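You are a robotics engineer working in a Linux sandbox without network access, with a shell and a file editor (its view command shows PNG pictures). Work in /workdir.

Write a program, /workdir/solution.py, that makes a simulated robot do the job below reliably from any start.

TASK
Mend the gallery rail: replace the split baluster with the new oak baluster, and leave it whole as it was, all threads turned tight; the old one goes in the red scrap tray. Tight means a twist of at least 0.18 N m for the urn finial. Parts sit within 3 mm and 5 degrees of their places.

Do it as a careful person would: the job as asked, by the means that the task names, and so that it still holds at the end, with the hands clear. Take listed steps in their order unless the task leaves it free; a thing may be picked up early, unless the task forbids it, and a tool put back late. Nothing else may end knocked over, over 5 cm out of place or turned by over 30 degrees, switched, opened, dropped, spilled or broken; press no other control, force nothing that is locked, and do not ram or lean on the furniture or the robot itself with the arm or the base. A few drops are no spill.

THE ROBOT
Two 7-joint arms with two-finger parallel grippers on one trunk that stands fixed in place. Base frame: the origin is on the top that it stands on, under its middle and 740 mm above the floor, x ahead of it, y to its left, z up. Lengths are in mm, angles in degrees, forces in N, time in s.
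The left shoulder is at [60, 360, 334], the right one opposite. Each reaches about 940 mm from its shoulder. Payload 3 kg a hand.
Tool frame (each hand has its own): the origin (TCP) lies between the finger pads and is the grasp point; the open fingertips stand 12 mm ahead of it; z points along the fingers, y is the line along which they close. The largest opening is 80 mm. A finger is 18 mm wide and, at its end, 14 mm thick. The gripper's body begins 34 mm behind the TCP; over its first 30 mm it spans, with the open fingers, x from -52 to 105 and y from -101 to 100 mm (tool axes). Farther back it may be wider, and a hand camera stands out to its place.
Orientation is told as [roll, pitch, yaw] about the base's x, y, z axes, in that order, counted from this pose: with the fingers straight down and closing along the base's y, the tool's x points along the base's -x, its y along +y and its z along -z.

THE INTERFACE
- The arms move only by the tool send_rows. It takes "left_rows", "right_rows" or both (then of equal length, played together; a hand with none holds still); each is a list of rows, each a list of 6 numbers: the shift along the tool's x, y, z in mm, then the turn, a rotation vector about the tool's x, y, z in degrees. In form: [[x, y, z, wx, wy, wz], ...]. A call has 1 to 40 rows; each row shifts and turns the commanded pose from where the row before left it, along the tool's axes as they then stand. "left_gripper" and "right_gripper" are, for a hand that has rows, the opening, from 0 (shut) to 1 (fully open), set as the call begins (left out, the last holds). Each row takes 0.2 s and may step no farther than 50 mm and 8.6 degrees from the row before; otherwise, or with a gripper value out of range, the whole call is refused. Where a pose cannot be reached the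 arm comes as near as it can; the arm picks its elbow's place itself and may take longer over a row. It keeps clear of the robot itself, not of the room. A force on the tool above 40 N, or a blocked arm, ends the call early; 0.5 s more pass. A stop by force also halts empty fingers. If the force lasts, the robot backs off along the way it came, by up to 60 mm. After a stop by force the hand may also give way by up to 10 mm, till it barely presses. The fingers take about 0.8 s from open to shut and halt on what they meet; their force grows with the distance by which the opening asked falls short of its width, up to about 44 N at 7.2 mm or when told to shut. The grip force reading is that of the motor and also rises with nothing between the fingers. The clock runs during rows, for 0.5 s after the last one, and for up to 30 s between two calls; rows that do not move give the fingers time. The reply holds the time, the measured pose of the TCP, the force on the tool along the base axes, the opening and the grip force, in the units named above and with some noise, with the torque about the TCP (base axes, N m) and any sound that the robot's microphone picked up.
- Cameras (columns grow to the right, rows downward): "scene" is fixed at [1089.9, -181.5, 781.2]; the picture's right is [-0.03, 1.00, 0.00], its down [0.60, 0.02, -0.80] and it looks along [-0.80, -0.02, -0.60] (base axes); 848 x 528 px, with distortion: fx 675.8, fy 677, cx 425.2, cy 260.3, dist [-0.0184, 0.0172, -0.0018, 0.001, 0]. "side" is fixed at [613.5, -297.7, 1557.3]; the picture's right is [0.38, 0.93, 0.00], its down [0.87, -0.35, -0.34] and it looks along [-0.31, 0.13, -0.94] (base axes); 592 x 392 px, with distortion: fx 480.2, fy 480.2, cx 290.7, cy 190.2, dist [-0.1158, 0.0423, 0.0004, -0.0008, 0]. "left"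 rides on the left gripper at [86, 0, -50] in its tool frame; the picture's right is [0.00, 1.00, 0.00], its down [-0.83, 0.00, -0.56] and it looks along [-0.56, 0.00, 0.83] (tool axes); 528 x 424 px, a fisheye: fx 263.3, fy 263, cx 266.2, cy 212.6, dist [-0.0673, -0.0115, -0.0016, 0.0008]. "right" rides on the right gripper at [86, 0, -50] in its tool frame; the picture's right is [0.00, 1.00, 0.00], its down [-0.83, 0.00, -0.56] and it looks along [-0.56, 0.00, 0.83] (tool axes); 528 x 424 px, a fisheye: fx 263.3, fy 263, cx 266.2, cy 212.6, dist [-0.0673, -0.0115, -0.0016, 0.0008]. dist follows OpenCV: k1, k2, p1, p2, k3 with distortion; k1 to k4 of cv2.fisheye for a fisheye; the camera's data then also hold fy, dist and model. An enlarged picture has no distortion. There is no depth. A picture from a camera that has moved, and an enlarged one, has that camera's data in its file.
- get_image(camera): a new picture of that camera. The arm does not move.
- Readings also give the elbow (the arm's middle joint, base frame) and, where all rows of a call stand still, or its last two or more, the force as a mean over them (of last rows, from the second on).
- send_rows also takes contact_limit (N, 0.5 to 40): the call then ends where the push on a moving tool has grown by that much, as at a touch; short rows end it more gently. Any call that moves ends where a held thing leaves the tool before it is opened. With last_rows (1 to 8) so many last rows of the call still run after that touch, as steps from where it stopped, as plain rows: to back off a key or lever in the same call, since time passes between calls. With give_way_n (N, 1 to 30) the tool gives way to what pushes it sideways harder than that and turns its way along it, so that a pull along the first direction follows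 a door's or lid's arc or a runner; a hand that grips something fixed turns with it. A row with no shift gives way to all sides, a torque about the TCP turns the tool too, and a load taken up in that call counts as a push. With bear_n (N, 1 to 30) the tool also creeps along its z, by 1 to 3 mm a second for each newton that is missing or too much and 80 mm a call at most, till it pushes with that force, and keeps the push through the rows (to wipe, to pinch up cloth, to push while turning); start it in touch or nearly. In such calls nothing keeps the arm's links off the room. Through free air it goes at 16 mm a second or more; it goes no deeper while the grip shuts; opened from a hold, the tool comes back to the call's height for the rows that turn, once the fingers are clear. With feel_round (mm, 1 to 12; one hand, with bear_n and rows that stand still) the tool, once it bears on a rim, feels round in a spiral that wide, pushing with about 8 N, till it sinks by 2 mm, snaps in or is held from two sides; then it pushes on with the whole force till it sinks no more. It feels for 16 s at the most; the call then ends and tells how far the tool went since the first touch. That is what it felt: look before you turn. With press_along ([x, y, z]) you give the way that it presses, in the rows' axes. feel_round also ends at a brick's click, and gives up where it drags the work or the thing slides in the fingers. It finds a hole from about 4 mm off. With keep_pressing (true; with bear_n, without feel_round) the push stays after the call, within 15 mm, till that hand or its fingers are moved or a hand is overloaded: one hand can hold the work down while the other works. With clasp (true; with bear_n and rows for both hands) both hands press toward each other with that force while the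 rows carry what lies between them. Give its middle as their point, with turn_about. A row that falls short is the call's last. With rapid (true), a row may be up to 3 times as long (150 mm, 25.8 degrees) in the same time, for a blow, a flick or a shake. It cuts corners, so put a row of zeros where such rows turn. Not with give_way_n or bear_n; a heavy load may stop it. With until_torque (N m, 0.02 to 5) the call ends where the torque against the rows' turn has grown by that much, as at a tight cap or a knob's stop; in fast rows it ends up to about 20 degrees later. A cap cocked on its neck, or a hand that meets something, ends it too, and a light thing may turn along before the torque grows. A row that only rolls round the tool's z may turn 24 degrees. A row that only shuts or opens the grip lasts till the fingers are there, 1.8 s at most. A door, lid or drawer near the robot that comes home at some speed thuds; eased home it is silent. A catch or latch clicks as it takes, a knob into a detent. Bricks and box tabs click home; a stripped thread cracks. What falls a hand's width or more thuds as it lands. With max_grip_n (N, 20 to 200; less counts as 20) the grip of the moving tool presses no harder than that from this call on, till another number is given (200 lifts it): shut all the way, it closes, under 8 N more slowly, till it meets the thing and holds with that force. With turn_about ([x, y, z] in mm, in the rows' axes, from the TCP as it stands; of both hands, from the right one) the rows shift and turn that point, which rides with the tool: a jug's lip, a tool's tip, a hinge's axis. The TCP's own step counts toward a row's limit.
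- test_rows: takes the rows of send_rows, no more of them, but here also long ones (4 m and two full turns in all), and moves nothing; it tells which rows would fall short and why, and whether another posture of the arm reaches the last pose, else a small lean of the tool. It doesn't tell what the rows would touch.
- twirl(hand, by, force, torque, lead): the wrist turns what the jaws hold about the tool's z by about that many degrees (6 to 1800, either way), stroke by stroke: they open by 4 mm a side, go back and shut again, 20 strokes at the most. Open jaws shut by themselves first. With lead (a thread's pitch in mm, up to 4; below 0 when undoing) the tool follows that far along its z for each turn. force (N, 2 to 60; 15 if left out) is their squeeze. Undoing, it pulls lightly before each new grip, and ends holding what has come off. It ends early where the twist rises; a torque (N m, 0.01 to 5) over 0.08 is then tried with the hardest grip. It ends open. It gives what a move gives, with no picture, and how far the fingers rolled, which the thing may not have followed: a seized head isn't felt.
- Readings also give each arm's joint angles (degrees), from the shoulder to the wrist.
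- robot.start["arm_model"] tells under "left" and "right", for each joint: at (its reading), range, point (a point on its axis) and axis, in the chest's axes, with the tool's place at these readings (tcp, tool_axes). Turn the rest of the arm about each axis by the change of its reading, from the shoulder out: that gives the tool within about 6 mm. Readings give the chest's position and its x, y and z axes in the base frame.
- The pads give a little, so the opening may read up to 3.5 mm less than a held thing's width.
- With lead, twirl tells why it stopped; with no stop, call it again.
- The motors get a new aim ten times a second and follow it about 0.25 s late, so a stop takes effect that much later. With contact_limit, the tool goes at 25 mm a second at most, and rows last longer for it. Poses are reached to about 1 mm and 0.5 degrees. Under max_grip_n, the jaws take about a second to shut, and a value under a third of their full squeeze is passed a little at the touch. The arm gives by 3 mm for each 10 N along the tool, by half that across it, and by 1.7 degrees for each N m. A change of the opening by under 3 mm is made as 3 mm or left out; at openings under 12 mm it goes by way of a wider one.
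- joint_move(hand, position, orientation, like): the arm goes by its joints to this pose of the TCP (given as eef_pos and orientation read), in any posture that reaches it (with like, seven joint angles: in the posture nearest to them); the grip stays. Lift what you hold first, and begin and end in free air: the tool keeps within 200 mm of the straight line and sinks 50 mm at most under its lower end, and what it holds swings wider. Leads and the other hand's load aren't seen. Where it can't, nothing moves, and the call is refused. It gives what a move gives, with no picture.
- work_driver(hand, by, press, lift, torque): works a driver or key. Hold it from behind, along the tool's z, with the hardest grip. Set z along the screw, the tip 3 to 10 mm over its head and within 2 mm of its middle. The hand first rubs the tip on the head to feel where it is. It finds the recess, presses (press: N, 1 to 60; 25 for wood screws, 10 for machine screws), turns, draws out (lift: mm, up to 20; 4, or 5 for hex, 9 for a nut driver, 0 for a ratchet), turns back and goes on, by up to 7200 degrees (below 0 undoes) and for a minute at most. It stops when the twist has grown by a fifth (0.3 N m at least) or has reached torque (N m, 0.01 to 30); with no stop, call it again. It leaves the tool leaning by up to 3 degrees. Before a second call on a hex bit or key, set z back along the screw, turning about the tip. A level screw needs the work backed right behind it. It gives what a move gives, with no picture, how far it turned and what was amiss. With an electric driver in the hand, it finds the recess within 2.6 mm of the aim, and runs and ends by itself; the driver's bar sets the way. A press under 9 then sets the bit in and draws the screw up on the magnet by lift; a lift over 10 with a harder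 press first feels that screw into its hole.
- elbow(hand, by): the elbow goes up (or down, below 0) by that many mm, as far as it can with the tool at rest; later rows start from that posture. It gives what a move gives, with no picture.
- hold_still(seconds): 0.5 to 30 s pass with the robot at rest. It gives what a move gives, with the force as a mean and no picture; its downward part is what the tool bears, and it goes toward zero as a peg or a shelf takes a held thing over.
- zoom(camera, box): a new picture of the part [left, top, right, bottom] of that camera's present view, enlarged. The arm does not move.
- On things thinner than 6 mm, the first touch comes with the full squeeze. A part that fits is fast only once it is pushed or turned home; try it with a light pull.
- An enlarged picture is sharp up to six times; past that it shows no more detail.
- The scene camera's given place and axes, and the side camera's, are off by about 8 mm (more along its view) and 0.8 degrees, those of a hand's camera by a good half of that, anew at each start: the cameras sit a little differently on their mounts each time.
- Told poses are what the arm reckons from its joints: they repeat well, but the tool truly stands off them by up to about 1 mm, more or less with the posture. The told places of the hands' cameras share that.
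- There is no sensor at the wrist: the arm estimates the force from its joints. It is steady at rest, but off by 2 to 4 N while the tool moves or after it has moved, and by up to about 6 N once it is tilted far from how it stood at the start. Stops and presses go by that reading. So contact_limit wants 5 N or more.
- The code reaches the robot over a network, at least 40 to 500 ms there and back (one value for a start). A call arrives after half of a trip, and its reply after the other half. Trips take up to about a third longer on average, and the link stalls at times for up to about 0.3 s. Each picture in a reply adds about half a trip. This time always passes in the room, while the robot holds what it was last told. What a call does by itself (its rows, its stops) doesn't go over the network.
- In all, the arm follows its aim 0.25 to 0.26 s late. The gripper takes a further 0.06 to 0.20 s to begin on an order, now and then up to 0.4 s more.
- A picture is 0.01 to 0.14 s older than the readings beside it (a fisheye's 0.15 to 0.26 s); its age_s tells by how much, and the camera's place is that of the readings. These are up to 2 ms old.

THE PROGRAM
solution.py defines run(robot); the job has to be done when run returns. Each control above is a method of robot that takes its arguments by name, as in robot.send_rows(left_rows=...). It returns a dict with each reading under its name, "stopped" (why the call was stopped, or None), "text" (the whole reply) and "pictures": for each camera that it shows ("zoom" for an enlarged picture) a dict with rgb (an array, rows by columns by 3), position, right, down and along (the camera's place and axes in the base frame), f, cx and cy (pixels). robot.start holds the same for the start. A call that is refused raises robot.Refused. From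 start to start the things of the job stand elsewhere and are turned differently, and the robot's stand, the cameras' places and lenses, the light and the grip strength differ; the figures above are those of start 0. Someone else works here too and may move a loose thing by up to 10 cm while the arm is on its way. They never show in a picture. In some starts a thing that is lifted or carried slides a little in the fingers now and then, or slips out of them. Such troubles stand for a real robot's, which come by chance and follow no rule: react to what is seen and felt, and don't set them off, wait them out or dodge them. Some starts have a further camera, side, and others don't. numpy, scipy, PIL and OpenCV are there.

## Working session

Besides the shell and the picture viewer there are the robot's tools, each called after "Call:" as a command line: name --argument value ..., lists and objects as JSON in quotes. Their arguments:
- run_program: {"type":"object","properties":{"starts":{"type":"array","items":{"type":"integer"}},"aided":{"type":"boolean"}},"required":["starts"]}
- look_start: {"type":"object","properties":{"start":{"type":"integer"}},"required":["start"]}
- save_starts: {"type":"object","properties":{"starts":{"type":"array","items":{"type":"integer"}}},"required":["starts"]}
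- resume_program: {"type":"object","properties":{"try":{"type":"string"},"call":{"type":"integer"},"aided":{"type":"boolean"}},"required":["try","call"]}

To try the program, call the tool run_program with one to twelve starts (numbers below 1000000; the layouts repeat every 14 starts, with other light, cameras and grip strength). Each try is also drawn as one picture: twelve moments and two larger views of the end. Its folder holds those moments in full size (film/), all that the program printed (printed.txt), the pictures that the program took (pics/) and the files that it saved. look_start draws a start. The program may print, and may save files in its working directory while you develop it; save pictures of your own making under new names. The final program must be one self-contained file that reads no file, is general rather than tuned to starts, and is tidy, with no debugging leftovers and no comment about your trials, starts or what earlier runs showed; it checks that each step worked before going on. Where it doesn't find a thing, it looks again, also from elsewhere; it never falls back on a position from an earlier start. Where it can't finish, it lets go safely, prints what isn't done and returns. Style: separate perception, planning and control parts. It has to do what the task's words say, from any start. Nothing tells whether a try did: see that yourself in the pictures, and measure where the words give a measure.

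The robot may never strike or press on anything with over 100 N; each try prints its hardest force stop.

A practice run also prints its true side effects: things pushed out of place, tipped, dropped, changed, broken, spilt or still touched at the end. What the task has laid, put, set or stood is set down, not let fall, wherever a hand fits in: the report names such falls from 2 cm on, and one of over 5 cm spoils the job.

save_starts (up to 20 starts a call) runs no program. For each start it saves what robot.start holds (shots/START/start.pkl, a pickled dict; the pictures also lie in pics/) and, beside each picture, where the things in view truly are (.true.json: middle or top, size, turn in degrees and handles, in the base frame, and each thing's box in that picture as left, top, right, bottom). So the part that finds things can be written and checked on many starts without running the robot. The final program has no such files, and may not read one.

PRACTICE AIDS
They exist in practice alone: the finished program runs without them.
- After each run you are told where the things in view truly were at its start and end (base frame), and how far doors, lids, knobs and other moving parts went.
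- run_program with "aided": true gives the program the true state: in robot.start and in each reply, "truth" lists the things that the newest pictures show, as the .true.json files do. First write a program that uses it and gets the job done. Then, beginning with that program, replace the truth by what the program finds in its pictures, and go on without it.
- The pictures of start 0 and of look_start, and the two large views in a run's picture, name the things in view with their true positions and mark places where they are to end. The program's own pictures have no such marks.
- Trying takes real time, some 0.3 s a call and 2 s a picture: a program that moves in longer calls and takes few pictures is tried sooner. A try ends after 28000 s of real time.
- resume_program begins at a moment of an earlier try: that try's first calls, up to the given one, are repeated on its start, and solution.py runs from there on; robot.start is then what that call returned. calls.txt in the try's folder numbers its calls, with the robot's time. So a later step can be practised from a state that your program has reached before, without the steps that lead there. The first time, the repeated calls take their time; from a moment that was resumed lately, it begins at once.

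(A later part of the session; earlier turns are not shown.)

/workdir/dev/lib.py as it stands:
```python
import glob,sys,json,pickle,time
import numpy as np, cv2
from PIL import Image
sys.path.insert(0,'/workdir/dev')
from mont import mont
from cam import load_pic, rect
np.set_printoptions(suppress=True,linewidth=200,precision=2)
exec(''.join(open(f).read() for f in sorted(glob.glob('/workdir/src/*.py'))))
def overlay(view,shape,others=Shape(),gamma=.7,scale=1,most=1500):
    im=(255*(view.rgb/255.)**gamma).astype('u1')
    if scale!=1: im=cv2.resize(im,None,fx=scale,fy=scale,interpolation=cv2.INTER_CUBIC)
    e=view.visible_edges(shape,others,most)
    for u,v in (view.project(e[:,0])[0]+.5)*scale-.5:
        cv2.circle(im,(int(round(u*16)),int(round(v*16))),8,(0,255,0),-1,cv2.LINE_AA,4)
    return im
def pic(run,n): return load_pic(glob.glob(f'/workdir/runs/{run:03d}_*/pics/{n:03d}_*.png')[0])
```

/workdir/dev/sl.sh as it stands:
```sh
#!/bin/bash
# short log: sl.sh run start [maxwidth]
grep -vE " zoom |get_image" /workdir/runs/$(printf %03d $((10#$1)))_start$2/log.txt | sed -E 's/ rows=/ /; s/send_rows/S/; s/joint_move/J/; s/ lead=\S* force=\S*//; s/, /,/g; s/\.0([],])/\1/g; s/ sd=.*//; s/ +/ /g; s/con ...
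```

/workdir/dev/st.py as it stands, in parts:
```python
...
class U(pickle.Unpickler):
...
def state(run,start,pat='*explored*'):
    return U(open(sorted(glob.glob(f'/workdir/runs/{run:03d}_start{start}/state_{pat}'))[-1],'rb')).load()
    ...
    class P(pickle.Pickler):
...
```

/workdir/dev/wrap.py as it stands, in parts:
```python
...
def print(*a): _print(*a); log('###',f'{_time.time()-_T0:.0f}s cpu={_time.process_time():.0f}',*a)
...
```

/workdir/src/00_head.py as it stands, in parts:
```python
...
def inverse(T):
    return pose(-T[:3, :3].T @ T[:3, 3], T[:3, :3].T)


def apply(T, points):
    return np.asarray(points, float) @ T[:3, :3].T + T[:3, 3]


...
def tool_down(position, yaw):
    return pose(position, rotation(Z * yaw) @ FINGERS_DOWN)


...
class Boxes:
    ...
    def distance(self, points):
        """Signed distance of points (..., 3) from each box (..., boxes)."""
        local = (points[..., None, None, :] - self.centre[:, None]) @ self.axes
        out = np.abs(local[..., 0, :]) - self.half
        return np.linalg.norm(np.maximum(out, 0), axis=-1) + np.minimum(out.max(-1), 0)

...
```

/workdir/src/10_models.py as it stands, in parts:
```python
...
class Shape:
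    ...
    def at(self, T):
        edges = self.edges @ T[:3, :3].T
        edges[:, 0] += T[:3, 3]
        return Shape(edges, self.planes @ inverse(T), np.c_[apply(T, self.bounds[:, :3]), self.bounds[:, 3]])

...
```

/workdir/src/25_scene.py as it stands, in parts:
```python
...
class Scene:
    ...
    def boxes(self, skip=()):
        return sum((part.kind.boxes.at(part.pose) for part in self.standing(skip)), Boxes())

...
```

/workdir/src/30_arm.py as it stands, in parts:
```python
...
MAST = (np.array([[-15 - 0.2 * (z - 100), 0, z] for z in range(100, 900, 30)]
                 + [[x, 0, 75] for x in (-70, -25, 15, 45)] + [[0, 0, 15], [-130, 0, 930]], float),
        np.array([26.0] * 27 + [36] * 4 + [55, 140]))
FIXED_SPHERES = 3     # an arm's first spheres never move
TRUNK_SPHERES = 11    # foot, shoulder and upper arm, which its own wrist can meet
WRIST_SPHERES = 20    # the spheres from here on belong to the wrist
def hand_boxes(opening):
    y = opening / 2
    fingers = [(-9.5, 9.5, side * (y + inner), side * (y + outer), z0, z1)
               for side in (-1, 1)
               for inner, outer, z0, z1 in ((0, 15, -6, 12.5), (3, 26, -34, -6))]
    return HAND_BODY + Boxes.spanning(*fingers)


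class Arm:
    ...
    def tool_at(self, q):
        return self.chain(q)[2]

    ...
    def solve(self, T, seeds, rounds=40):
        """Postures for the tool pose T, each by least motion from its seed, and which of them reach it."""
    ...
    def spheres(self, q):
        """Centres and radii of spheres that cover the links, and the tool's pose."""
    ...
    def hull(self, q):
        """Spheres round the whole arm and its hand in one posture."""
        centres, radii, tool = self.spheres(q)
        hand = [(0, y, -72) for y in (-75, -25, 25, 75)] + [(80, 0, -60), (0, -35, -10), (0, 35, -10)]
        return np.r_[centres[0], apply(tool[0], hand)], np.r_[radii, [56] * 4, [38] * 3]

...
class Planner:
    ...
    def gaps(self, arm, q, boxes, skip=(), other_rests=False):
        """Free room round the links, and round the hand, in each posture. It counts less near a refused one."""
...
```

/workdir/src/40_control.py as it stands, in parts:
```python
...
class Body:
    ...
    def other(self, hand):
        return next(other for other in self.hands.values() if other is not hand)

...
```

Call:
run_program --starts '[3,5,8,9,10,11,13]' --aided true

```text
start 3: the program ran to its end; ended at 726 s after 454 calls; force stops 0; side effects: gallery subrail is still touched; picture: runs/025_start3/film.png
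truly, at the start (base frame, mm): gallery base rail middle [169.0, -109.0, 95.0], turned 91.0 degrees; oak baluster middle [171.0, -221.0, 90.0], turned 91.0 degrees; oak baluster middle [170.0, -165.0, 90.0], turned 91.0 degrees; oak baluster middle [169.0, -109.0, 90.0], turned 91.0 degrees; oak baluster middle [295.0, 123.0, 11.0], turned 108.0 degrees; oak baluster middle [167.0, 3.0, 90.0], turned 91.0 degrees; mortised sub rail middle [169.0, -109.0, 157.0], turned 91.0 degrees; molded top rail middle [169.0, -109.0, 173.0], turned 91.0 degrees; urn finial middle [172.0, -277.0, 209.0], turned 91.0 degrees; urn finial middle [166.0, 59.0, 209.0], turned 91.0 degrees; split baluster middle [168.0, -53.0, 90.0], turned 91.0 degrees; red scrap tray top [220.0, 270.0, 4.0], turned 90.0 degrees
truly, at the end (base frame, mm): gallery base rail middle [169.0, -110.0, 95.0], turned 91.0 degrees; oak baluster middle [171.0, -222.0, 90.0], turned 91.0 degrees; oak baluster middle [170.0, -166.0, 90.0], turned 91.0 degrees; oak baluster middle [169.0, -110.0, 90.0], turned 91.0 degrees; oak baluster middle [295.0, 123.0, 11.0], turned 108.0 degrees; oak baluster middle [166.0, 2.0, 90.0], turned 91.0 degrees; mortised sub rail middle [150.0, 104.0, 894.0], turned -128.0 degrees; molded top rail middle [349.0, -371.0, 9.0], turned 90.0 degrees; urn finial middle [29.0, -129.0, 28.0], turned 6.0 degrees; urn finial middle [310.0, -100.0, 28.0], turned -145.0 degrees; split baluster middle [168.0, -54.0, 90.0], turned 91.0 degrees; red scrap tray top [220.0, 270.0, 4.0], turned 90.0 degrees
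Step: find the parts
Step: take off the finial
Step: take off the finial
Setback: the right arm fell short
Step: put the finial aside
Setback: the right arm fell short
Step: put the finial aside
Setback: the right arm fell short
Step: put the finial aside
Step: take off the top rail
Step: take off the sub rail
Setback: the top rail is not where it was
Step: put the sub rail aside
Setback: no place for the sub rail
Step: put the sub rail aside
Setback: no place for the sub rail
Step: put the sub rail aside
Setback: no place for the sub rail
Not done. Still to do, first of all: put the sub rail aside

start 5: the program ran to its end; ended at 1115 s after 745 calls; force stops 0; side effects: none; picture: runs/025_start5/film.png
truly, at the start (base frame, mm): gallery base rail middle [136.0, -48.0, 95.0], turned 54.0 degrees; oak baluster middle [70.0, -139.0, 90.0], turned 54.0 degrees; oak baluster middle [103.0, -93.0, 90.0], turned 54.0 degrees; oak baluster middle [136.0, -48.0, 90.0], turned 54.0 degrees; oak baluster middle [383.0, -30.0, 11.0], turned 15.0 degrees; oak baluster middle [201.0, 43.0, 90.0], turned 54.0 degrees; mortised sub rail middle [136.0, -48.0, 157.0], turned 54.0 degrees; molded top rail middle [136.0, -48.0, 173.0], turned 54.0 degrees; urn finial middle [38.0, -184.0, 209.0], turned 54.0 degrees; urn finial middle [234.0, 89.0, 209.0], turned 54.0 degrees; split baluster middle [168.0, -2.0, 90.0], turned 54.0 degrees; red scrap tray top [417.0, 177.0, 4.0], turned 45.0 degrees; red scrap tray middle [417.0, 177.0, 15.0], turned 45.0 degrees
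truly, at the end (base frame, mm): gallery base rail middle [136.0, -48.0, 95.0], turned 54.0 degrees; oak baluster middle [71.0, -139.0, 90.0], turned 54.0 degrees; oak baluster middle [104.0, -94.0, 90.0], turned 54.0 degrees; oak baluster middle [136.0, -48.0, 90.0], turned 54.0 degrees; oak baluster middle [169.0, -3.0, 90.0], turned -126.0 degrees; oak baluster middle [202.0, 43.0, 90.0], turned 54.0 degrees; mortised sub rail middle [137.0, -49.0, 157.0], turned 54.0 degrees; molded top rail middle [137.0, -48.0, 173.0], turned 54.0 degrees; urn finial middle [210.0, -190.0, 28.0], turned -58.0 degrees; urn finial middle [69.0, 121.0, 28.0], turned -148.0 degrees; split baluster middle [418.0, 176.0, 15.0], turned -135.0 degrees; red scrap tray top [417.0, 177.0, 4.0], turned 45.0 degrees
Step: find the parts
Step: take off the finial
Step: take off the finial
Step: take off the top rail
Step: take off the sub rail
Setback: the top rail is not where it was
Step: put the sub rail aside
Step: find the top rail
Step: scrap the split baluster
Step: fit the new baluster
Step: fit the sub rail
Setback: the left arm cannot get there
Step: put the sub rail aside
Setback: the top rail is not where it was
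Step: put the sub rail aside
Step: find the top rail
Step: fit the sub rail
Step: fit the top rail
Setback: the left hand was stopped: stopped in row 9 (left hand): the held thing left the tool; the commanded pose is now the measured one
Step: find the top rail
Step: fit the top rail
Step: fit the finial
Setback: no way to move the finial
Step: fit the finial
Setback: no way to move the finial
Not done. Still to do, first of all: fit the finial

start 8: the program ran to its end; ended at 1446 s after 727 calls; force stops 0; side effects: none; picture: runs/025_start8/film.png
truly, at the start (base frame, mm): gallery base rail middle [265.0, -17.0, 95.0], turned 46.0 degrees; oak baluster middle [188.0, -98.0, 90.0], turned 46.0 degrees; oak baluster middle [227.0, -58.0, 90.0], turned 46.0 degrees; oak baluster middle [265.0, -17.0, 90.0], turned 46.0 degrees; oak baluster middle [517.0, 95.0, 11.0], turned 38.0 degrees; oak baluster middle [342.0, 64.0, 90.0], turned 46.0 degrees; mortised sub rail middle [265.0, -17.0, 157.0], turned 46.0 degrees; molded top rail middle [265.0, -17.0, 173.0], turned 46.0 degrees; urn finial middle [149.0, -139.0, 209.0], turned 46.0 degrees; urn finial middle [381.0, 104.0, 209.0], turned 46.0 degrees; split baluster middle [304.0, 23.0, 90.0], turned 46.0 degrees; red scrap tray top [559.0, 247.0, 4.0], turned 45.0 degrees
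truly, at the end (base frame, mm): gallery base rail middle [264.0, -15.0, 95.0], turned 46.0 degrees; oak baluster middle [187.0, -96.0, 90.0], turned 46.0 degrees; oak baluster middle [226.0, -56.0, 90.0], turned 46.0 degrees; oak baluster middle [264.0, -15.0, 90.0], turned 46.0 degrees; oak baluster middle [303.0, 25.0, 90.0], turned -134.0 degrees; oak baluster middle [341.0, 66.0, 90.0], turned 46.0 degrees; mortised sub rail middle [264.0, -15.0, 157.0], turned 46.0 degrees; molded top rail middle [264.0, -16.0, 173.0], turned 46.0 degrees; urn finial middle [148.0, -137.0, 209.0], turned -20.0 degrees; urn finial middle [418.0, 60.0, 28.0], turned 97.0 degrees; split baluster middle [558.0, 248.0, 15.0], turned 45.0 degrees; red scrap tray top [559.0, 247.0, 4.0], turned 45.0 degrees
Step: find the parts
Step: take off the finial
Step: take off the finial
Setback: the right arm was stopped: stopped (right hand): the held thing left the tool; the commanded pose is now the measured one
Step: find the finial
Step: take off the top rail
Step: take off the sub rail
Setback: the top rail is not where it was
Step: put the sub rail aside
Step: find the top rail
Step: scrap the split baluster
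Step: fit the new baluster
Step: fit the sub rail
Step: fit the top rail
Step: fit the finial
Setback: the finial is not where it was
Step: find the finial
Step: fit the finial
Step: fit the finial
Setback: no way to move the finial
Step: fit the finial
Setback: no way to move the finial
Not done. Still to do, first of all: fit the finial

start 9: the program crashed; ended at 473 s after 252 calls; force stops 0; side effects: gallery finial1 is still touched; picture: runs/025_start9/film.png
truly, at the start (base frame, mm): gallery base rail middle [121.0, -100.0, 95.0], turned 45.0 degrees; oak baluster middle [42.0, -179.0, 90.0], turned 45.0 degrees; oak baluster middle [81.0, -139.0, 90.0], turned 45.0 degrees; oak baluster middle [121.0, -100.0, 90.0], turned 45.0 degrees; oak baluster middle [383.0, -63.0, 11.0], turned 42.0 degrees; oak baluster middle [200.0, -21.0, 90.0], turned 45.0 degrees; mortised sub rail middle [121.0, -100.0, 157.0], turned 45.0 degrees; molded top rail middle [121.0, -100.0, 173.0], turned 45.0 degrees; urn finial middle [2.0, -219.0, 209.0], turned 45.0 degrees; urn finial middle [240.0, 19.0, 209.0], turned 45.0 degrees; split baluster middle [161.0, -60.0, 90.0], turned 45.0 degrees; red scrap tray top [417.0, 106.0, 4.0], turned 45.0 degrees; red scrap tray middle [417.0, 106.0, 15.0], turned 45.0 degrees
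truly, at the end (base frame, mm): gallery base rail middle [122.0, -100.0, 95.0], turned 45.0 degrees; oak baluster middle [43.0, -179.0, 90.0], turned 45.0 degrees; oak baluster middle [82.0, -140.0, 90.0], turned 45.0 degrees; oak baluster middle [122.0, -100.0, 90.0], turned 45.0 degrees; oak baluster middle [383.0, -63.0, 11.0], turned 42.0 degrees; oak baluster middle [201.0, -21.0, 90.0], turned 45.0 degrees; mortised sub rail middle [122.0, -100.0, 157.0], turned 45.0 degrees; molded top rail middle [122.0, -100.0, 173.0], turned 45.0 degrees; urn finial middle [261.0, -230.0, 28.0], turned 117.0 degrees; urn finial middle [630.0, 151.0, 107.0], turned 150.0 degrees; split baluster middle [161.0, -61.0, 90.0], turned 45.0 degrees; red scrap tray top [417.0, 106.0, 4.0], turned 45.0 degrees; red scrap tray middle [417.0, 106.0, 15.0], turned 45.0 degrees; air compressor safety valve ring middle [1014.0, 95.0, 160.0], slid to -0.0 (shut 0.0, open 8.0)
truly, parts that move: air compressor safety valve ring slides from 0 (shut) to 8 (open) mm: -0 at the start, -0 to -0 on the way, -0 at the end
Step: find the parts
Step: take off the finial
Step: take off the finial
Traceback (most recent call last):
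  File "solution.py", line 2226, in run
    job=Job(Spy(robot)); job.work(); job.finish()
                         ~~~~~~~~^^
  File "solution.py", line 2104, in work
    step[1]()
    ~~~~~~~^^
  File "solution.py", line 2036, in <lambda>
    return f"take off the {part.name}", lambda: self.move(part, dispatcher.parking_with_room_left(part))
                                                ~~~~~~~~~^^^^^^^^^^^^^^^^^^^^^^^^^^^^^^^^^^^^^^^^^^^^^^^
  File "solution.py", line 2067, in move
    self.joiner.bring(hand, part, drop)
    ~~~~~~~~~~~~~~~~~^^^^^^^^^^^^^^^^^^
  File "solution.py", line 1863, in bring
    self.set_down(hand, part, place)
    ~~~~~~~~~~~~~^^^^^^^^^^^^^^^^^^^
  File "solution.py", line 1877, in set_down
    self.scout.measure_held(hand, part)
    ~~~~~~~~~~~~~~~~~~~~~~~^^^^^^^^^^^^
  File "solution.py", line 2216, in _m
    o=part.offset; _mh(s,hand,part); g=min(handling(part).grasps,key=lambda g:np.abs(untwist(part.offset@g)).sum())
                   ~~~^^^^^^^^^^^^^
  File "solution.py", line 1755, in measure_held
    T, _ = self.sight(hand, part.kind.shape, part.pose, spread, self.scene.screens(), hand.pose)
           ~~~~~~~~~~^^^^^^^^^^^^^^^^^^^^^^^^^^^^^^^^^^^^^^^^^^^^^^^^^^^^^^^^^^^^^^^^^^^^^^^^^^^
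  File "solution.py", line 1713, in sight
    fit = fit_pose([hand.look()], shape, guess, spread, others, pivot)
                    ~~~~~~~~~^^
  File "solution.py", line 1509, in look
    return self.picture("get_image")
           ~~~~~~~~~~~~^^^^^^^^^^^^^
  File "solution.py", line 1505, in picture
    picture, = self.link.call(control, camera=self.name, **arguments)["pictures"].values()
               ~~~~~~~~~~~~~~^^^^^^^^^^^^^^^^^^^^^^^^^^^^^^^^^^^^^^^^
  File "solution.py", line 1337, in call
    reply = getattr(self.robot, control)(**arguments)
  File "solution.py", line 2155, in g
    new=[f"{t['name'][:9]}{[int(v) for v in t['centre']]}/{t['yaw']:.0f}/{t['tilt']:.0f}".replace(' ','') for t in r['truth'] if 'centre' in t]
                                                           ~^^^^^^^
KeyError: 'yaw'

start 10: the program ran to its end; ended at 613 s after 395 calls; force stops 0; side effects: gallery subrail is still touched; picture: runs/025_start10/film.png
truly, at the start (base frame, mm): gallery base rail middle [131.0, -81.0, 95.0], turned 50.0 degrees; oak baluster middle [59.0, -167.0, 90.0], turned 50.0 degrees; oak baluster middle [95.0, -124.0, 90.0], turned 50.0 degrees; oak baluster middle [131.0, -81.0, 90.0], turned 50.0 degrees; oak baluster middle [375.0, -84.0, 11.0], turned 29.0 degrees; oak baluster middle [203.0, 5.0, 90.0], turned 50.0 degrees; mortised sub rail middle [131.0, -81.0, 157.0], turned 50.0 degrees; molded top rail middle [131.0, -81.0, 173.0], turned 50.0 degrees; urn finial middle [24.0, -210.0, 209.0], turned 50.0 degrees; urn finial middle [239.0, 48.0, 209.0], turned 50.0 degrees; split baluster middle [167.0, -38.0, 90.0], turned 50.0 degrees; red scrap tray top [417.0, 106.0, 4.0], turned 45.0 degrees
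truly, at the end (base frame, mm): gallery base rail middle [131.0, -81.0, 95.0], turned 50.0 degrees; oak baluster middle [60.0, -167.0, 90.0], turned 50.0 degrees; oak baluster middle [96.0, -124.0, 90.0], turned 50.0 degrees; oak baluster middle [131.0, -81.0, 90.0], turned 50.0 degrees; oak baluster middle [375.0, -84.0, 11.0], turned 29.0 degrees; oak baluster middle [203.0, 5.0, 90.0], turned 50.0 degrees; mortised sub rail middle [298.0, 267.0, 197.0], turned 29.0 degrees; molded top rail middle [239.0, 270.0, 9.0], turned 35.0 degrees; urn finial middle [250.0, -249.0, 28.0], turned 62.0 degrees; urn finial middle [500.0, 291.0, 28.0], turned 91.0 degrees; split baluster middle [167.0, -38.0, 90.0], turned 50.0 degrees; red scrap tray top [417.0, 106.0, 4.0], turned 45.0 degrees; red scrap tray middle [417.0, 106.0, 15.0], turned 45.0 degrees
truly, parts that move: air compressor safety valve ring slides from 0 (shut) to 8 (open) mm: -0 at the start, -0 to -0 on the way, -0 at the end
Step: find the parts
Step: take off the finial
Step: take off the finial
Step: take off the top rail
Step: take off the sub rail
Setback: the right arm cannot get there
Step: put the sub rail aside
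Setback: the right arm cannot get there
Step: put the sub rail aside
Setback: the right arm cannot get there
Step: put the sub rail aside
Setback: the right arm cannot get there
Step: put the sub rail aside
Setback: the right arm cannot get there
Step: put the sub rail aside
Setback: the right arm cannot get there
Step: put the sub rail aside
Setback: the right arm cannot get there
Not done. Still to do, first of all: put the sub rail aside

start 11: the program ran to its end; ended at 1010 s after 568 calls; force stops 0; side effects: none; picture: runs/025_start11/film.png
truly, at the start (base frame, mm): gallery base rail middle [199.0, -58.0, 95.0], turned 84.0 degrees; oak baluster middle [187.0, -170.0, 90.0], turned 84.0 degrees; oak baluster middle [193.0, -114.0, 90.0], turned 84.0 degrees; oak baluster middle [199.0, -58.0, 90.0], turned 84.0 degrees; oak baluster middle [348.0, 144.0, 11.0], turned 100.0 degrees; oak baluster middle [211.0, 53.0, 90.0], turned 84.0 degrees; mortised sub rail middle [199.0, -58.0, 157.0], turned 84.0 degrees; molded top rail middle [199.0, -58.0, 173.0], turned 84.0 degrees; urn finial middle [181.0, -225.0, 209.0], turned 84.0 degrees; urn finial middle [217.0, 109.0, 209.0], turned 84.0 degrees; split baluster middle [205.0, -3.0, 90.0], turned 84.0 degrees; red scrap tray top [220.0, 270.0, 4.0], turned 90.0 degrees
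truly, at the end (base frame, mm): gallery base rail middle [200.0, -59.0, 95.0], turned 84.0 degrees; oak baluster middle [188.0, -170.0, 90.0], turned 84.0 degrees; oak baluster middle [194.0, -115.0, 90.0], turned 84.0 degrees; oak baluster middle [200.0, -59.0, 90.0], turned 84.0 degrees; oak baluster middle [206.0, -3.0, 90.0], turned -96.0 degrees; oak baluster middle [212.0, 52.0, 90.0], turned 84.0 degrees; mortised sub rail middle [200.0, -59.0, 157.0], turned 84.0 degrees; molded top rail middle [200.0, -59.0, 173.0], turned 84.0 degrees; urn finial middle [270.0, -360.0, 28.0], turned 89.0 degrees; urn finial middle [40.0, 129.0, 28.0], turned -89.0 degrees; split baluster middle [220.0, 269.0, 15.0], turned -90.0 degrees; red scrap tray top [220.0, 270.0, 4.0], turned 90.0 degrees
Step: find the parts
Step: take off the finial
Step: take off the finial
Step: take off the top rail
Step: take off the sub rail
Setback: the top rail is not where it was
Step: put the sub rail aside
Step: find the top rail
Step: scrap the split baluster
Step: fit the new baluster
Step: fit the sub rail
Step: fit the top rail
Step: fit the finial
Setback: no way to move the finial
Step: fit the finial
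Setback: no way to move the finial
Step: fit the finial
Setback: no way to move the finial
Not done. Still to do, first of all: fit the finial

start 13: the program ran to its end; ended at 1641 s after 849 calls; force stops 0; side effects: none; picture: runs/025_start13/film.png
truly, at the start (base frame, mm): gallery base rail middle [151.0, -89.0, 95.0], turned 43.0 degrees; oak baluster middle [69.0, -165.0, 90.0], turned 43.0 degrees; oak baluster middle [110.0, -127.0, 90.0], turned 43.0 degrees; oak baluster middle [151.0, -89.0, 90.0], turned 43.0 degrees; oak baluster middle [372.0, -55.0, 11.0], turned 83.0 degrees; oak baluster middle [232.0, -12.0, 90.0], turned 43.0 degrees; mortised sub rail middle [151.0, -89.0, 157.0], turned 43.0 degrees; molded top rail middle [151.0, -89.0, 173.0], turned 43.0 degrees; urn finial middle [28.0, -204.0, 209.0], turned 43.0 degrees; urn finial middle [273.0, 26.0, 209.0], turned 43.0 degrees; split baluster middle [191.0, -50.0, 90.0], turned 43.0 degrees; red scrap tray top [417.0, 106.0, 4.0], turned 45.0 degrees; red scrap tray middle [417.0, 106.0, 15.0], turned 45.0 degrees
truly, at the end (base frame, mm): gallery base rail middle [132.0, -96.0, 95.0], turned 48.0 degrees; oak baluster middle [57.0, -179.0, 90.0], turned 48.0 degrees; oak baluster middle [94.0, -137.0, 90.0], turned 48.0 degrees; oak baluster middle [132.0, -96.0, 90.0], turned 48.0 degrees; oak baluster middle [170.0, -55.0, 90.0], turned -132.0 degrees; oak baluster middle [208.0, -14.0, 90.0], turned 48.0 degrees; mortised sub rail middle [132.0, -97.0, 157.0], turned 48.0 degrees; molded top rail middle [132.0, -96.0, 173.0], turned 48.0 degrees; urn finial middle [19.0, -220.0, 209.0], turned 17.0 degrees; urn finial middle [246.0,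 28.0, 215.0], turned -59.0 degrees; split baluster middle [417.0, 106.0, 15.0], turned -135.0 degrees; red scrap tray top [417.0, 106.0, 4.0], turned 45.0 degrees
Step: find the parts
Step: take off the finial
Step: take off the finial
Step: take off the top rail
Step: take off the sub rail
Setback: the top rail is not where it was
Step: put the sub rail aside
Setback: no place for the sub rail
Step: put the sub rail aside
Setback: no free way for the arm
Step: put the sub rail aside
Setback: no free way for the arm
Step: put the sub rail aside
Setback: no place for the sub rail
Step: put the sub rail aside
Step: find the top rail
Step: scrap the split baluster
Step: fit the new baluster
Step: fit the sub rail
Step: fit the top rail
Step: fit the finial
Step: fit the finial
Setback: the finial is not where it was
Step: find the finial
Step: fit the finial
Setback: the finial does not come tight
Not done. Still to do, first of all: take off the finial
```

```bash
cd /workdir; sed -i "s/for t in r\['truth'\] if 'centre' in t\]/for t in r['truth'] if 'centre' in t and 'yaw' in t]/" dev/wrap.py; for s in 3 5 8 11 13; do echo == $s; dev/sl.sh 25 $s 190 | grep -B4 -m1 "TROUBLE the top rail is not"; done
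```

```text
== 3
#446 784s J l t=707.5 p=[349.8,-407.4,194.8] o=[0.1,12.2,90] F=[0.4,-0.2,-1.9] M=[0.14,-0.1,0.07] w=39.8/27.8 q=[50,60,36,56,-30,60,-191] dq=0
#447 785s S l 1:[0,0,0,0,0,0] t=708.3 p=[349.8,-407.3,195] o=[0.1,12.3,90] F=[0.4,-0.1,-1.9] M=[0.14,-0.1,0.08] w=39.8/28.1
 TRUTH mortised[350,-408,187]/90/0
 fit91 sight d=[0. 0. 0. 0. 0. 0.] at=[ 350. -370. 0.] yaw=90.00 m=0.00 n=0
 TROUBLE the top rail is not where it was
== 5
#320 624s J l t=562.2 p=[391.9,424.7,194.7] o=[0,12.2,-40] F=[0.2,0.9,-1] M=[-0.07,0.01,-0.14] w=39.9/24.8 q=[35,-25,-45,158,-33,54,-23] dq=2
#321 625s S l 1:[0,0,0,0,0,0] t=563.1 p=[391.9,424.3,194.4] o=[0,12.1,-40] F=[0.4,1,-0.9] M=[-0.16,0.09,-0.13] w=39.9/24.7
 TRUTH mortised[392,425,185]/140/0
 fit83 sight d=[ 0. 0. 0. 0. 0. -0.] at=[420. 400. 0.] yaw=140.00 m=0.00 n=0
 TROUBLE the top rail is not where it was
== 8
#332 684s J r t=639.1 p=[195,146.7,182.2] o=[0.1,0,50] F=[2.2,-1.3,1.1] M=[0.12,0.12,0.09] w=39.8/41.1 q=[72,9,3,132,-1,39,26] dq=3
#333 684s S r 1:[0,0,0,0,0,0] t=640.1 p=[195.1,146.6,181.8] o=[0.1,0,49.9] F=[2.4,-0.7,1.1] M=[0.13,0.19,0.06] w=39.8/40.6
 TRUTH mortised[195,147,171]/50/0
 fit97 sight d=[0. 0. 0. 0. 0. 0.] at=[240. 200. 0.] yaw=50.00 m=0.00 n=0
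 TROUBLE the top rail is not where it was
== 11
#304 678s J l t=617.5 p=[346.4,-103,194.7] o=[-0.1,12,-85] F=[2.4,1,-1.8] M=[-0.25,0.25,0.24] w=40.0/28.3 q=[46,16,14,118,-10,58,-19] dq=0
#305 678s S l 1:[0,0,0,0,0,0] t=618.4 p=[346.4,-102.9,194.8] o=[-0.2,12,-85] F=[2.4,1.2,-1.7] M=[-0.22,0.31,0.21] w=40.0/27.9
 TRUTH mortised[347,-102,186]/95/0
 fit83 sight d=[0. 0. 0. 0. 0. 0.] at=[ 350. -140. 0.] yaw=95.00 m=0.00 n=0
 TROUBLE the top rail is not where it was
== 13
#331 664s S r 1:[0,0,0,0,0,0] t=576.5 p=[223.4,233.9,194.9] o=[0.3,12.1,45] F=[0.1,-0.9,-0.4] M=[-0.03,-0.12,-0.1] w=40.0/41.7
 >> head pan,tilt: [-23,67.1]
 TRUTH mortised[223,233,186]/45/1
 fit83 sight d=[0. 0. 0. 0. 0. 0.] at=[250. 260. 0.] yaw=45.00 m=0.00 n=0
 TROUBLE the top rail is not where it was
```

```bash
cd /workdir; dev/sl.sh 25 3 250 | grep -B7 -A3 "TROUBLE the right arm fell"| head -60
```

```text
 fit69 sight d=[ 0.91 -0.1 1.19 -0.17 0.6 0.01] at=[ 10.03 190.25 79.27] yaw=-179.88 m=0.69 n=238
 fit70 sight d=[ 0.44 0.14 -0.54 0.1 -0.54 -0.09] at=[ 10.21 190.25 79.81] yaw=-179.78 m=0.76 n=320
 HELD finial change [ 0.85 0.1 0.44 -0.07 0.16 -0.09] vs nominal [ 0.86 0.01 -0.01 -0.16 -0.07 -0.22] at [ 10.21 190.25 79.81]
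#352 657s S r 2:[-0.5,0.1,34.9,0.2,0,0.2] t=575.7 p=[9.2,189.8,82.8] o=[0,0.2,-150] F=[1.8,-0.3,-0.7] M=[0.07,0.25,0.05] w=34.3/28.5
 >> right hand out of reach,approached as far as the arm can: row 2 (row 2: the arm would meet the robot's body; short by 8.0 mm and 0.0 degrees)
#353 657s S r 8:[-0,0.1,37,0,0,0] cl=9 t=576.5 p=[9.6,189.7,82.3] o=[0,0.1,-150] F=[2.9,-1.3,1.1] M=[0.34,0.38,0.2] w=34.3/27.8
 >> right hand out of reach,approached as far as the arm can: row 1 (row 1: the arm would meet the robot's body; short by 4.0 mm and 0.0 degrees)
 TROUBLE the right arm fell short
### 657s cpu=91 Setback: the right arm fell short
#354 659s S r 6:[-0.3,-0.1,-27.7,0.2,-0,0.2] cl=15 t=578.3 p=[9.4,189.5,110] o=[-0.3,0,-150.4] F=[0.9,1.1,-0.1] M=[-0.06,0.17,-0.17] w=34.3/28.0
=== SAVED 354 put-the-finial-aside
--
 fit71 sight d=[-0.99 -0.08 0.59 -0.07 0.57 -0. ] at=[ 9.46 179.64 80.03] yaw=-179.79 m=0.69 n=237
 fit72 sight d=[ 0.43 0.16 -0.54 0.09 -0.54 -0.08] at=[ 9.64 179.61 80.57] yaw=-179.71 m=0.75 n=320
 HELD finial change [-0.51 -0. -0.05 0.02 0.03 -0.08] vs nominal [ 0.35 0.01 -0.06 -0.14 -0.04 -0.29] at [ 9.64 179.61 80.57]
#359 666s S r 2:[0.5,0,35.4,0,-0.2,0.2] t=584.5 p=[9.4,180,82.6] o=[-0.1,0.1,-150.4] F=[2.7,-1.3,0] M=[0.28,0.31,0.06] w=34.3/27.7
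 >> right hand out of reach,approached as far as the arm can: row 2 (row 2: the arm would meet the robot's body; short by 8.0 mm and 0.0 degrees)
#360 667s S r 8:[-0,0.1,37,0,0,0] cl=9 t=585.3 p=[9.4,179.9,81.3] o=[-0.1,0.1,-150.4] F=[1.5,-0.1,0.7] M=[0.11,0.2,0.14] w=34.3/28.1
 >> right hand out of reach,approached as far as the arm can: row 1 (row 1: the arm would meet the robot's body; short by 4.0 mm and 0.0 degrees)
 TROUBLE the right arm fell short
### 667s cpu=94 Setback: the right arm fell short
#361 668s S r 6:[0.3,0.1,-28.6,0,-0.1,-0.1] cl=15 t=587.0 p=[9.7,179.9,110.3] o=[-0.1,0.1,-150.4] F=[1.9,0.3,0] M=[0.09,0.14,-0.07] w=34.3/27.4
=== SAVED 361 put-the-finial-aside
--
 TRUTH urnfinia[9,180,108]/-144/0
 fit74 sight d=[ 0.34 0.17 -0.5 0.11 -0.52 -0.07] at=[ 10.08 179.71 80.16] yaw=179.95 m=0.75 n=320
 HELD finial change [-0.14 0.22 -0. 0.07 -0.09 -0.06] vs nominal [ 0.21 0.23 -0.06 -0.07 -0.13 -0.35] at [ 10.08 179.71 80.16]
#366 676s S r 2:[0.1,-0.2,35.1,-0,0.1,-0] t=593.2 p=[9.5,180,82.5] o=[-0.2,0.1,-150.4] F=[2.5,-1.1,-1.1] M=[0.1,0.28,-0.17] w=34.3/27.9
 >> right hand out of reach,approached as far as the arm can: row 2 (row 2: the arm would meet the robot's body; short by 8.0 mm and 0.0 degrees)
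#367 676s S r 8:[-0.1,0,37,0,0,0] cl=9 t=594.0 p=[9.7,179.9,81.5] o=[-0.1,0.1,-150.4] F=[3.1,-0.3,-1.6] M=[0.27,0.37,-0.19] w=34.3/28.0
 >> right hand out of reach,approached as far as the arm can: row 1 (row 1: the arm would meet the robot's body; short by 4.0 mm and 0.0 degrees)
 TROUBLE the right arm fell short
### 676s cpu=97 Setback: the right arm fell short
#368 677s S r 6:[0.2,-0.2,-28.4,-0,0,-0] cl=15 t=595.8 p=[9.6,179.9,110.1] o=[-0.1,0.1,-150.4] F=[1.2,-0.6,-1.4] M=[0.13,0.18,-0.08] w=34.3/28.0
=== SAVED 368 put-the-finial-aside
```

```bash
cd /workdir; dev/sl.sh 25 3 250 | grep -E "^#(34[4-9]|35[5-8]|36[2-4]) .* J|PLAN" ; ls runs/025_start3/*.pkl; dev/sl.sh 25 10 330 | grep -A14 -m1 "Step: take off the sub rail" | cut -c1-150 | head -3;  dev/sl.sh 25 10 420 | grep -B4 -A3 -m4 "REFUSED"
```

```text
 PLAN top rail left scores -0.4 1.0 to [ 320. -200. 9.] yaw 90 cpu 7
 PLAN finial left scores -1.5 4.9 to [ 30. -130. 28.] yaw 0 cpu 11
 PLAN top rail left scores -0.4 1.2 to [ 320. -200. 9.] yaw 90 cpu 5
 PLAN finial right scores 1.1 5.4 to [ 10. 190. 28.] yaw 0 cpu 20
#345 650s J r t=569.3 p=[201.7,133.2,241.4] o=[4.5,0.6,-148.2] F=[1.5,0.1,-0.3] M=[0.08,0.01,-0.08] w=34.3/27.4 q=[62,2,13,130,-5,51,-133] dq=9
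#346 651s J r t=570.7 p=[165.6,147,213.2] o=[5.4,0.2,-146.2] F=[2.1,-1.5,0.5] M=[0.55,-0.01,-0.06] w=34.3/27.9 q=[44,7,35,129,-11,49,-127] dq=0
#347 652s J r t=572.1 p=[67.3,182.4,179] o=[0.9,0.1,-145.5] F=[2.5,0,0.1] M=[0.3,0.31,-0.12] w=34.3/27.5 q=[32,22,58,127,-28,45,-106] dq=0
#348 653s J r t=573.4 p=[9,189.6,110] o=[0,0.2,-150] F=[1.7,0.8,1.1] M=[0.18,0.17,-0.14] w=34.3/28.2 q=[41,36,54,124,-45,42,-85] dq=0
#355 664s J r t=582.3 p=[9.2,179.5,110.6] o=[-0.1,0.3,-150] F=[1.6,0.1,-0.8] M=[0.17,0.1,-0.14] w=34.3/28.2 q=[32,44,64,125,-56,48,-78] dq=1
#362 674s J r t=590.9 p=[9.5,179.8,110.3] o=[-0.1,0.1,-150.4] F=[1.6,-0.3,-0.7] M=[0.24,0.11,-0.14] w=34.3/28.0 q=[32,43,63,125,-55,48,-78] dq=0
 PLAN top rail left scores -0.7 -0.5 to [ 350. -370. 9.] yaw 90 cpu 4
 PLAN sub rail left scores -0.2 6.2 to [ 350. -370. 25.] yaw 90 cpu 13
runs/025_start3/state_0058_explored.pkl
runs/025_start3/state_0239_take-off-the-finial.pkl
runs/025_start3/state_0354_put-the-finial-aside.pkl
runs/025_start3/state_0361_put-the-finial-aside.pkl
runs/025_start3/state_0368_put-the-finial-aside.pkl
runs/025_start3/state_0383_take-off-the-top-rail.pkl
runs/025_start3/state_0426_take-off-the-sub-rail.pkl
runs/025_start3/state_0448_put-the-sub-rail-aside.pkl
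runs/025_start3/state_0454_put-the-sub-rail-aside.pkl
### 668s cpu=89 Step: take off the sub rail
 PLAN sub rail right scores -0.8 5.8 to [240. 270. 25.] yaw 35 cpu 2
#335 674s S r 1:[0,0,0,0,0,0] gripper=0.8 t=564.7 p=[247.8,275.1,59.3] o=[-0.2,12.6,35.1] F=[1.4,0.2,-0.6] M=[-0.15,0.09,-0.03] w=63.8/0.0
 fit82 sight d=[-0.34 0.28 0.37 0.06 -0.21 -0.03] at=[131.52 -80.84 217.6 ] yaw=49.95 m=0.80 n=668
 HELD sub rail change [ 0.06 0.28 0.98 -0.03 -0.28 0.09] vs nominal [ 0.4 0.28 1.21 -0.03 -0.24 0.09] at [131.52 -80.84 217.6 ]
#354 691s J r t=584.6 p=[139.5,100.4,289.4] o=[7.7,13.3,48.8] F=[1.7,0,-2.4] M=[-0.1,0.18,-0.06] w=39.8/33.2 q=[51,-7,25,131,17,65,18] dq=0
 >> head pan,tilt: [-12.4,69.7]
#355 J REFUSED it found no way there; nothing moved {'hand': 'right','position': [209.45908051171915,248.61501795044995,194.77595846731413],'orientation': [6.3611093629270335e-15,11.999999999999991,35],'like': [66.27203790228054,27.31227465678882,9.111693148405665,100.11903758690731,3.927760160049745,62.18592315960455,37.605795427808324]}
 TROUBLE J was refused: it found no way there; nothing moved
#356 J REFUSED it found no way there; nothing moved {'hand': 'right','position': [209.45908051171915,248.61501795044995,194.77595846731413],'orientation': [6.3611093629270335e-15,11.999999999999991,35],'like': [66.27203790228054,27.31227465678882,9.111693148405665,100.11903758690731,3.927760160049745,62.18592315960455,37.605795427808324]}
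 TROUBLE J was refused: it found no way there; nothing moved
#357 J REFUSED it found no way there; nothing moved {'hand': 'right','position': [209.45908051171915,248.61501795044995,194.77595846731413],'orientation': [6.3611093629270335e-15,11.999999999999991,35],'like': [66.27203790228054,27.31227465678882,9.111693148405665,100.11903758690731,3.927760160049745,62.18592315960455,37.605795427808324]}
 TROUBLE J was refused: it found no way there; nothing moved
 TROUBLE the right arm cannot get there
### 692s cpu=92 Setback: the right arm cannot get there
=== SAVED 357 put-the-sub-rail-aside
### 692s cpu=92 Step: put the sub rail aside
#358 J REFUSED it found no way there; nothing moved {'hand': 'right','position': [210.73339602965365,249.12892934104454,196.03374534375274],'orientation': [-0.008464036907357787,12.244829597032325,35.08721174931265],'like': [62.195039933438004,27.843138157486823,13.660121797418892,99.64906042221091,1.6467501766993142,62.65586534613415,38.88493356195951]}
 TROUBLE J was refused: it found no way there; nothing moved
#359 J REFUSED it found no way there; nothing moved {'hand': 'right','position': [210.73339602965365,249.12892934104454,196.03374534375274],'orientation': [-0.008464036907357787,12.244829597032325,35.08721174931265],'like': [62.195039933438004,27.843138157486823,13.660121797418892,99.64906042221091,1.6467501766993142,62.65586534613415,38.88493356195951]}
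 TROUBLE J was refused: it found no way there; nothing moved
```

```bash
cd /workdir/dev; cat >> st.py <<'E'
def pairs(P,arm,q,opening,n=4):
    c,r,tool=arm.spheres(q); c=c[0]; tool=tool[0]; o=P.other(arm); oc,orr=o.hull(o.q); out=[]
    for nm,(fc,fr) in (('mast',MAST),('other',(oc,orr))):
        d=np.linalg.norm(c[:,None]-fc,axis=-1)-r[:,None]-fr; d[:FIXED_SPHERES]=999; i,j=np.unravel_index(d.argmin(),d.shape); out.append((d.min(),f'link{i}-{nm}{j}'))
        d=hand_boxes(opening).distance(apply(inverse(tool),fc))-fr[:,None]; j,i=np.unravel_index(d.argmin(),d.shape); out.append((d.min(),f'hand{i}-{nm}{j}'))
    d=hand_boxes(opening).distance(apply(inverse(tool),c[:WRIST_SPHERES]))-r[:WRIST_SPHERES,None]; j,i=np.unravel_index(d.argmin(),d.shape); out.append((d.min(),f'hand{i}-own{j}'))
    d=np.linalg.norm(c[WRIST_SPHERES:,None]-c[:TRUNK_SPHERES],axis=-1)-r[WRIST_SPHERES:,None]-r[:TRUNK_SPHERES]; i,j=np.unravel_index(d.argmin(),d.shape); out.append((d.min(),f'link{i+WRIST_SPHERES}-own{j}'))
    return [f'{b}:{a:.0f}' for a,b in sorted(out)[:n]]
E
cat > t33.py <<'E'
from st import *
job=state(25,3,'0354*'); P=job.body.planner; arm=P.arms['right']; print(P.other(arm).q)
for q0,p in (([41,36,54,124,-45,42,-85],[9.2,189.8,82.8]),([32,44,64,125,-56,48,-78],[9.4,180,82.6])):
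    for dz in (0,-45):
        q=arm.solve(tool_down(np.add(p,[0,0,dz]),-150),q0)[0][0]; print(q,pairs(P,arm,q,34))
job=state(25,10,'0357*'); P=job.body.planner; arm=P.arms['right']; print(P.other(arm).q)
for q in arm.refused: print(pairs(P,arm,q,40))
E
python3 t33.py; cd ..; grep -c REFUSED runs/025*/log.txt; dev/sl.sh 25 5 420 | grep -B2 -A1 -m2 "REFUSED"
```

```text
[ 67.8 -28.1   0.5  62.3   1.7 109.8 -45.8]
[ 43.81  38.85  50.16 123.18 -48.11  40.32 -82.79] ['link23-mast6:16', 'link27-other7:38', 'hand3-other1:40', 'hand0-mast30:65']
[ 48.35  43.75  44.23 121.19 -53.16  37.07 -79.72] ['link23-mast4:16', 'hand3-other0:26', 'link26-other7:40', 'hand1-mast30:54']
[ 34.68  46.1   59.72 123.91 -59.07  46.5  -76.46] ['link23-mast6:17', 'hand1-other1:48', 'link27-other7:48', 'hand0-mast30:56']
[ 39.33  50.05  53.36 121.95 -63.8   43.29 -73.92] ['link23-mast4:16', 'hand3-other0:34', 'hand1-mast30:45', 'link26-other7:50']
[ 58.7 -28.1   0.4  62.2   0.9 109.9 -45.6]
['hand1-other4:15', 'link30-other5:67', 'link15-mast15:157', 'hand4-own19:206']
['hand1-other4:15', 'link30-other5:67', 'link15-mast15:157', 'hand4-own19:206']
['hand1-other4:15', 'link30-other5:67', 'link15-mast15:157', 'hand4-own19:206']
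runs/025_start10/log.txt:27
runs/025_start11/log.txt:0
runs/025_start13/log.txt:0
runs/025_start3/log.txt:0
runs/025_start5/log.txt:3
runs/025_start8/log.txt:0
runs/025_start9/log.txt:0
#518 842s J l t=823.4 p=[192.2,104.4,334.6] o=[12.3,25.4,-122.4] F=[-0.6,1.9,-2.3] M=[-0.22,0.36,-0.32] w=39.9/24.8 q=[45,-52,31,160,-5,71,-59] dq=1
#519 844s J l t=824.8 p=[222.1,42,280.5] o=[12.4,28.1,-102.7] F=[-0.9,1.7,-1.1] M=[-0.21,0.29,-0.32] w=39.9/25.3 q=[22,-30,51,147,-4,68,-38] dq=1
#520 J REFUSED it found no way there; nothing moved {'hand': 'left','position': [202.41763851177112,-85.42530322255686,250.0875027876831],'orientation': [-1.6083658328000443,13.519083915352898,-85.80982304836013],'like': [-21.301362048204517,4.045789683228577,94.68403519112672,129.4591125341419,-5.796320717506468,64.59455330988479,-8.637869771745883]}
 TROUBLE J was refused: it found no way there; nothing moved
#521 848s J l t=827.7 p=[229.9,-3.3,230.1] o=[7.5,36,-112] F=[-1.8,2.3,-1] M=[-0.26,0.02,-0.56] w=39.9/24.8 q=[-3,-12,78,138,-17,69,-32] dq=2
#522 J REFUSED it found no way there; nothing moved {'hand': 'left','position': [201.61466186226772,-71.63568340689574,253.09882122719233],'orientation': [5.324827335103371,21.8789212843516,-121.231159307319],'like': [-31.53805522814022,8.497634576545256,111.25088701209798,132.90134828763092,-28.486967203970696,66.98508207679913,-26.204534820622857]}
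 TROUBLE J was refused: it found no way there; nothing moved
```

```bash
cd /workdir; dev/sl.sh 25 5 200 | awk '/Step: fit the sub rail/{c++} c==1' | grep -E " J |PLAN|TROUBLE|###|HELD" | sed -E 's/ F=.* w=/ w=/' | cut -c1-150 | head -40; cd dev; cat > t33.py <<'E'
from st import *
job=state(25,5,'05*put-the-sub*'); P=job.body.planner; arm=P.arms['left']; print(P.other(arm).q)
sc=job.scene; part=sc.sub_rail
for q in arm.refused: 
    T=arm.tool_at(q); print(q,pairs(P,arm,q,40),P.gaps(arm,q,hand_boxes(40)),P.gaps(arm,q,part.kind.boxes.at(part.offset)))
E
python3 t33.py
```

```text
### 762s cpu=122 Step: fit the sub rail
 PLAN sub rail left scores -0.9 -0.4 to [136.94 -48.93 156.4 ] yaw 55 cpu 6
#471 772s J r t=753.9 p=[190.5,81.9,346.7] o=[-5,-45.5,159] w=31.4/0.2 q=[75,-14,-16,137,46,68,-120] dq=1
#472 773s J r t=755.4 p=[142.5,109,532.5] o=[-7.3,-34.5,164.4] w=31.4/0.1 q=[76,-19,-8,116,33,81,-98] dq=4
#473 774s J r t=756.8 p=[90.1,57.7,709] o=[-13.3,-22.7,159.9] w=31.4/0.0 q=[82,-25,-4,94,18,93,-75] dq=2
#474 775s J r t=758.2 p=[56.1,-66.2,859] o=[-24.9,-21.1,147.1] w=31.4/0.2 q=[86,-30,0,73,5,106,-53] dq=3
#475 775s J r t=759.2 p=[41.1,-86.7,885.2] o=[-26.4,-23.2,147.3] w=31.4/0.0 q=[89,-29,1,66,4,108,-50] dq=3
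#476 776s J r t=760.2 p=[32.6,-94.3,895.9] o=[-26.9,-24.2,147.5] w=31.4/0.1 q=[94,-28,0,63,1,109,-46] dq=1
#477 776s J r t=761.1 p=[28.7,-97.8,900.2] o=[-27.4,-24.5,147.7] w=31.4/0.1 q=[94,-28,1,62,1,110,-46] dq=3
#478 778s J l t=763.7 p=[227.4,29.3,813.3] o=[21.4,-11.4,-107.2] w=31.4/0.0 q=[47,-21,12,70,-2,107,-46] dq=1
#479 778s J l t=764.8 p=[259.9,-45.9,703.9] o=[14.6,0.5,-107.9] w=31.4/0.1 q=[39,-14,23,79,-5,104,-47] dq=0
#480 779s J l t=767.3 p=[288.4,-101.3,439] o=[-0.6,20.6,-109.5] w=31.4/0.2 q=[12,3,58,99,-15,96,-38] dq=0
#481 780s J l t=769.1 p=[229,-67.4,307.4] o=[-10,22.4,-120] w=31.4/0.1 q=[-14,20,92,119,-25,88,-29] dq=1
#482 781s J l t=770.9 p=[159,-19.2,326.2] o=[-0.4,12,-125.1] w=31.4/0.1 q=[-39,39,126,138,-36,82,-18] dq=2
#488 800s J l t=784.6 p=[88.7,10.7,314.1] o=[-29.6,7.6,-100] w=64.4/0.0 q=[-41,46,120,145,-10,75,-1] dq=1
#489 801s J l t=786.1 p=[45.7,13,345.1] o=[-57.8,24.6,-78.3] w=64.4/0.0 q=[-46,50,117,151,19,68,13] dq=1
#490 801s J l t=787.4 p=[-23.1,24.6,474.9] o=[-74.7,8.8,-84.2] w=64.4/0.1 q=[-46,63,132,154,35,61,8] dq=2
#491 802s J l t=788.7 p=[-65.1,82.7,590.9] o=[-88.7,-5.4,-84.8] w=64.4/0.1 q=[-52,71,149,156,58,59,-2] dq=5
#492 803s J l t=789.8 p=[-149.8,135.9,546.2] o=[-69.1,-27.6,-104.9] w=64.4/0.0 q=[-41,70,157,158,46,56,-16] dq=3
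#493 803s J l t=791.1 p=[-207.1,202.8,513.5] o=[-39.4,-46.2,-141.2] w=64.4/0.1 q=[-25,73,162,162,28,50,-26] dq=1
#494 805s J l t=793.1 p=[-356.2,116.4,454.5] o=[11.3,-17.4,171.8] w=64.4/0.0 q=[1,30,153,133,-16,54,-24] dq=8
#495 806s J l t=795.2 p=[-283.2,211.3,151.7] o=[-12.6,19.1,-167.3] w=64.4/0.1 q=[50,-3,104,146,12,56,-21] dq=5
#496 807s J l t=797.2 p=[-223.9,196.1,176.9] o=[-0.1,11.9,-135] w=64.4/0.0 q=[87,-35,66,158,40,59,-17] dq=0
 HELD sub rail change [ 0.01 0.39 -0.59 -0.19 0.01 -0.07] vs nominal [-0.34 0.39 -0.49 -0.19 0.03 -0.07] at [-249.38 168.88 80.21]
#512 830s J l t=814.2 p=[-235.7,172.2,117.2] o=[4.1,15.9,-146.8] w=39.9/24.9 q=[61,-19,93,154,23,45,-16] dq=1
#513 833s J l t=815.9 p=[-241.3,177.1,211.5] o=[5.9,16.6,-155.4] w=39.9/24.7 q=[90,-29,63,151,20,62,-23] dq=1
#514 836s J l t=817.7 p=[-140.4,212.5,308.2] o=[8.4,14.9,158.6] w=39.9/25.3 q=[125,-63,30,168,10,72,-66] dq=0
#515 837s J l t=819.3 p=[-18.7,148.3,333.4] o=[10.3,14.2,-174.6] w=39.9/24.6 q=[98,-72,23,170,5,77,-70] dq=1
#516 839s J l t=820.9 p=[105.7,163.4,352.5] o=[12.2,13.1,-147.6] w=39.9/24.9 q=[72,-81,17,171,1,82,-74] dq=1
#517 840s J l t=821.9 p=[146.5,147.9,337.2] o=[9.7,13.6,-151.2] w=39.9/24.9 q=[67,-73,12,172,-4,74,-80] dq=1
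#518 842s J l t=823.4 p=[192.2,104.4,334.6] o=[12.3,25.4,-122.4] w=39.9/24.8 q=[45,-52,31,160,-5,71,-59] dq=1
#519 844s J l t=824.8 p=[222.1,42,280.5] o=[12.4,28.1,-102.7] w=39.9/25.3 q=[22,-30,51,147,-4,68,-38] dq=1
#520 J REFUSED it found no way there; nothing moved {'hand': 'left','position': [202.41763851177112,-85.42530322255686,250.0875027876831],'orientation
 TROUBLE J was refused: it found no way there; nothing moved
#521 848s J l t=827.7 p=[229.9,-3.3,230.1] o=[7.5,36,-112] w=39.9/24.8 q=[-3,-12,78,138,-17,69,-32] dq=2
#522 J REFUSED it found no way there; nothing moved {'hand': 'left','position': [201.61466186226772,-71.63568340689574,253.09882122719233],'orientatio
 TROUBLE J was refused: it found no way there; nothing moved
#523 J REFUSED it found no way there; nothing moved {'hand': 'left','position': [201.61466186226772,-71.63568340689574,253.09882122719233],'orientatio
 TROUBLE J was refused: it found no way there; nothing moved
 TROUBLE the left arm cannot get there
[ 94.2 -28.1   0.8  62.2   1.3 109.9 -45.8]
[-21.3    4.05  94.68 129.46  -5.8   64.59  -8.64] ['link21-mast13:129', 'hand0-mast5:146', 'hand1-other5:149', 'link30-other5:149'] (array([113.59]), array([74.96])) (array([72.28]), array([49.18]))
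[-31.54   8.5  111.25 132.9  -28.49  66.99 -26.2 ] ['link23-mast11:89', 'hand1-mast5:122', 'link29-other5:144', 'hand1-other5:147'] (array([58.81]), array([73.72])) (array([58.81]), array([53.23]))
[-31.54   8.5  111.25 132.9  -28.49  66.99 -26.2 ] ['link23-mast11:89', 'hand1-mast5:122', 'link29-other5:144', 'hand1-other5:147'] (array([58.81]), array([73.72])) (array([58.81]), array([53.23]))
```

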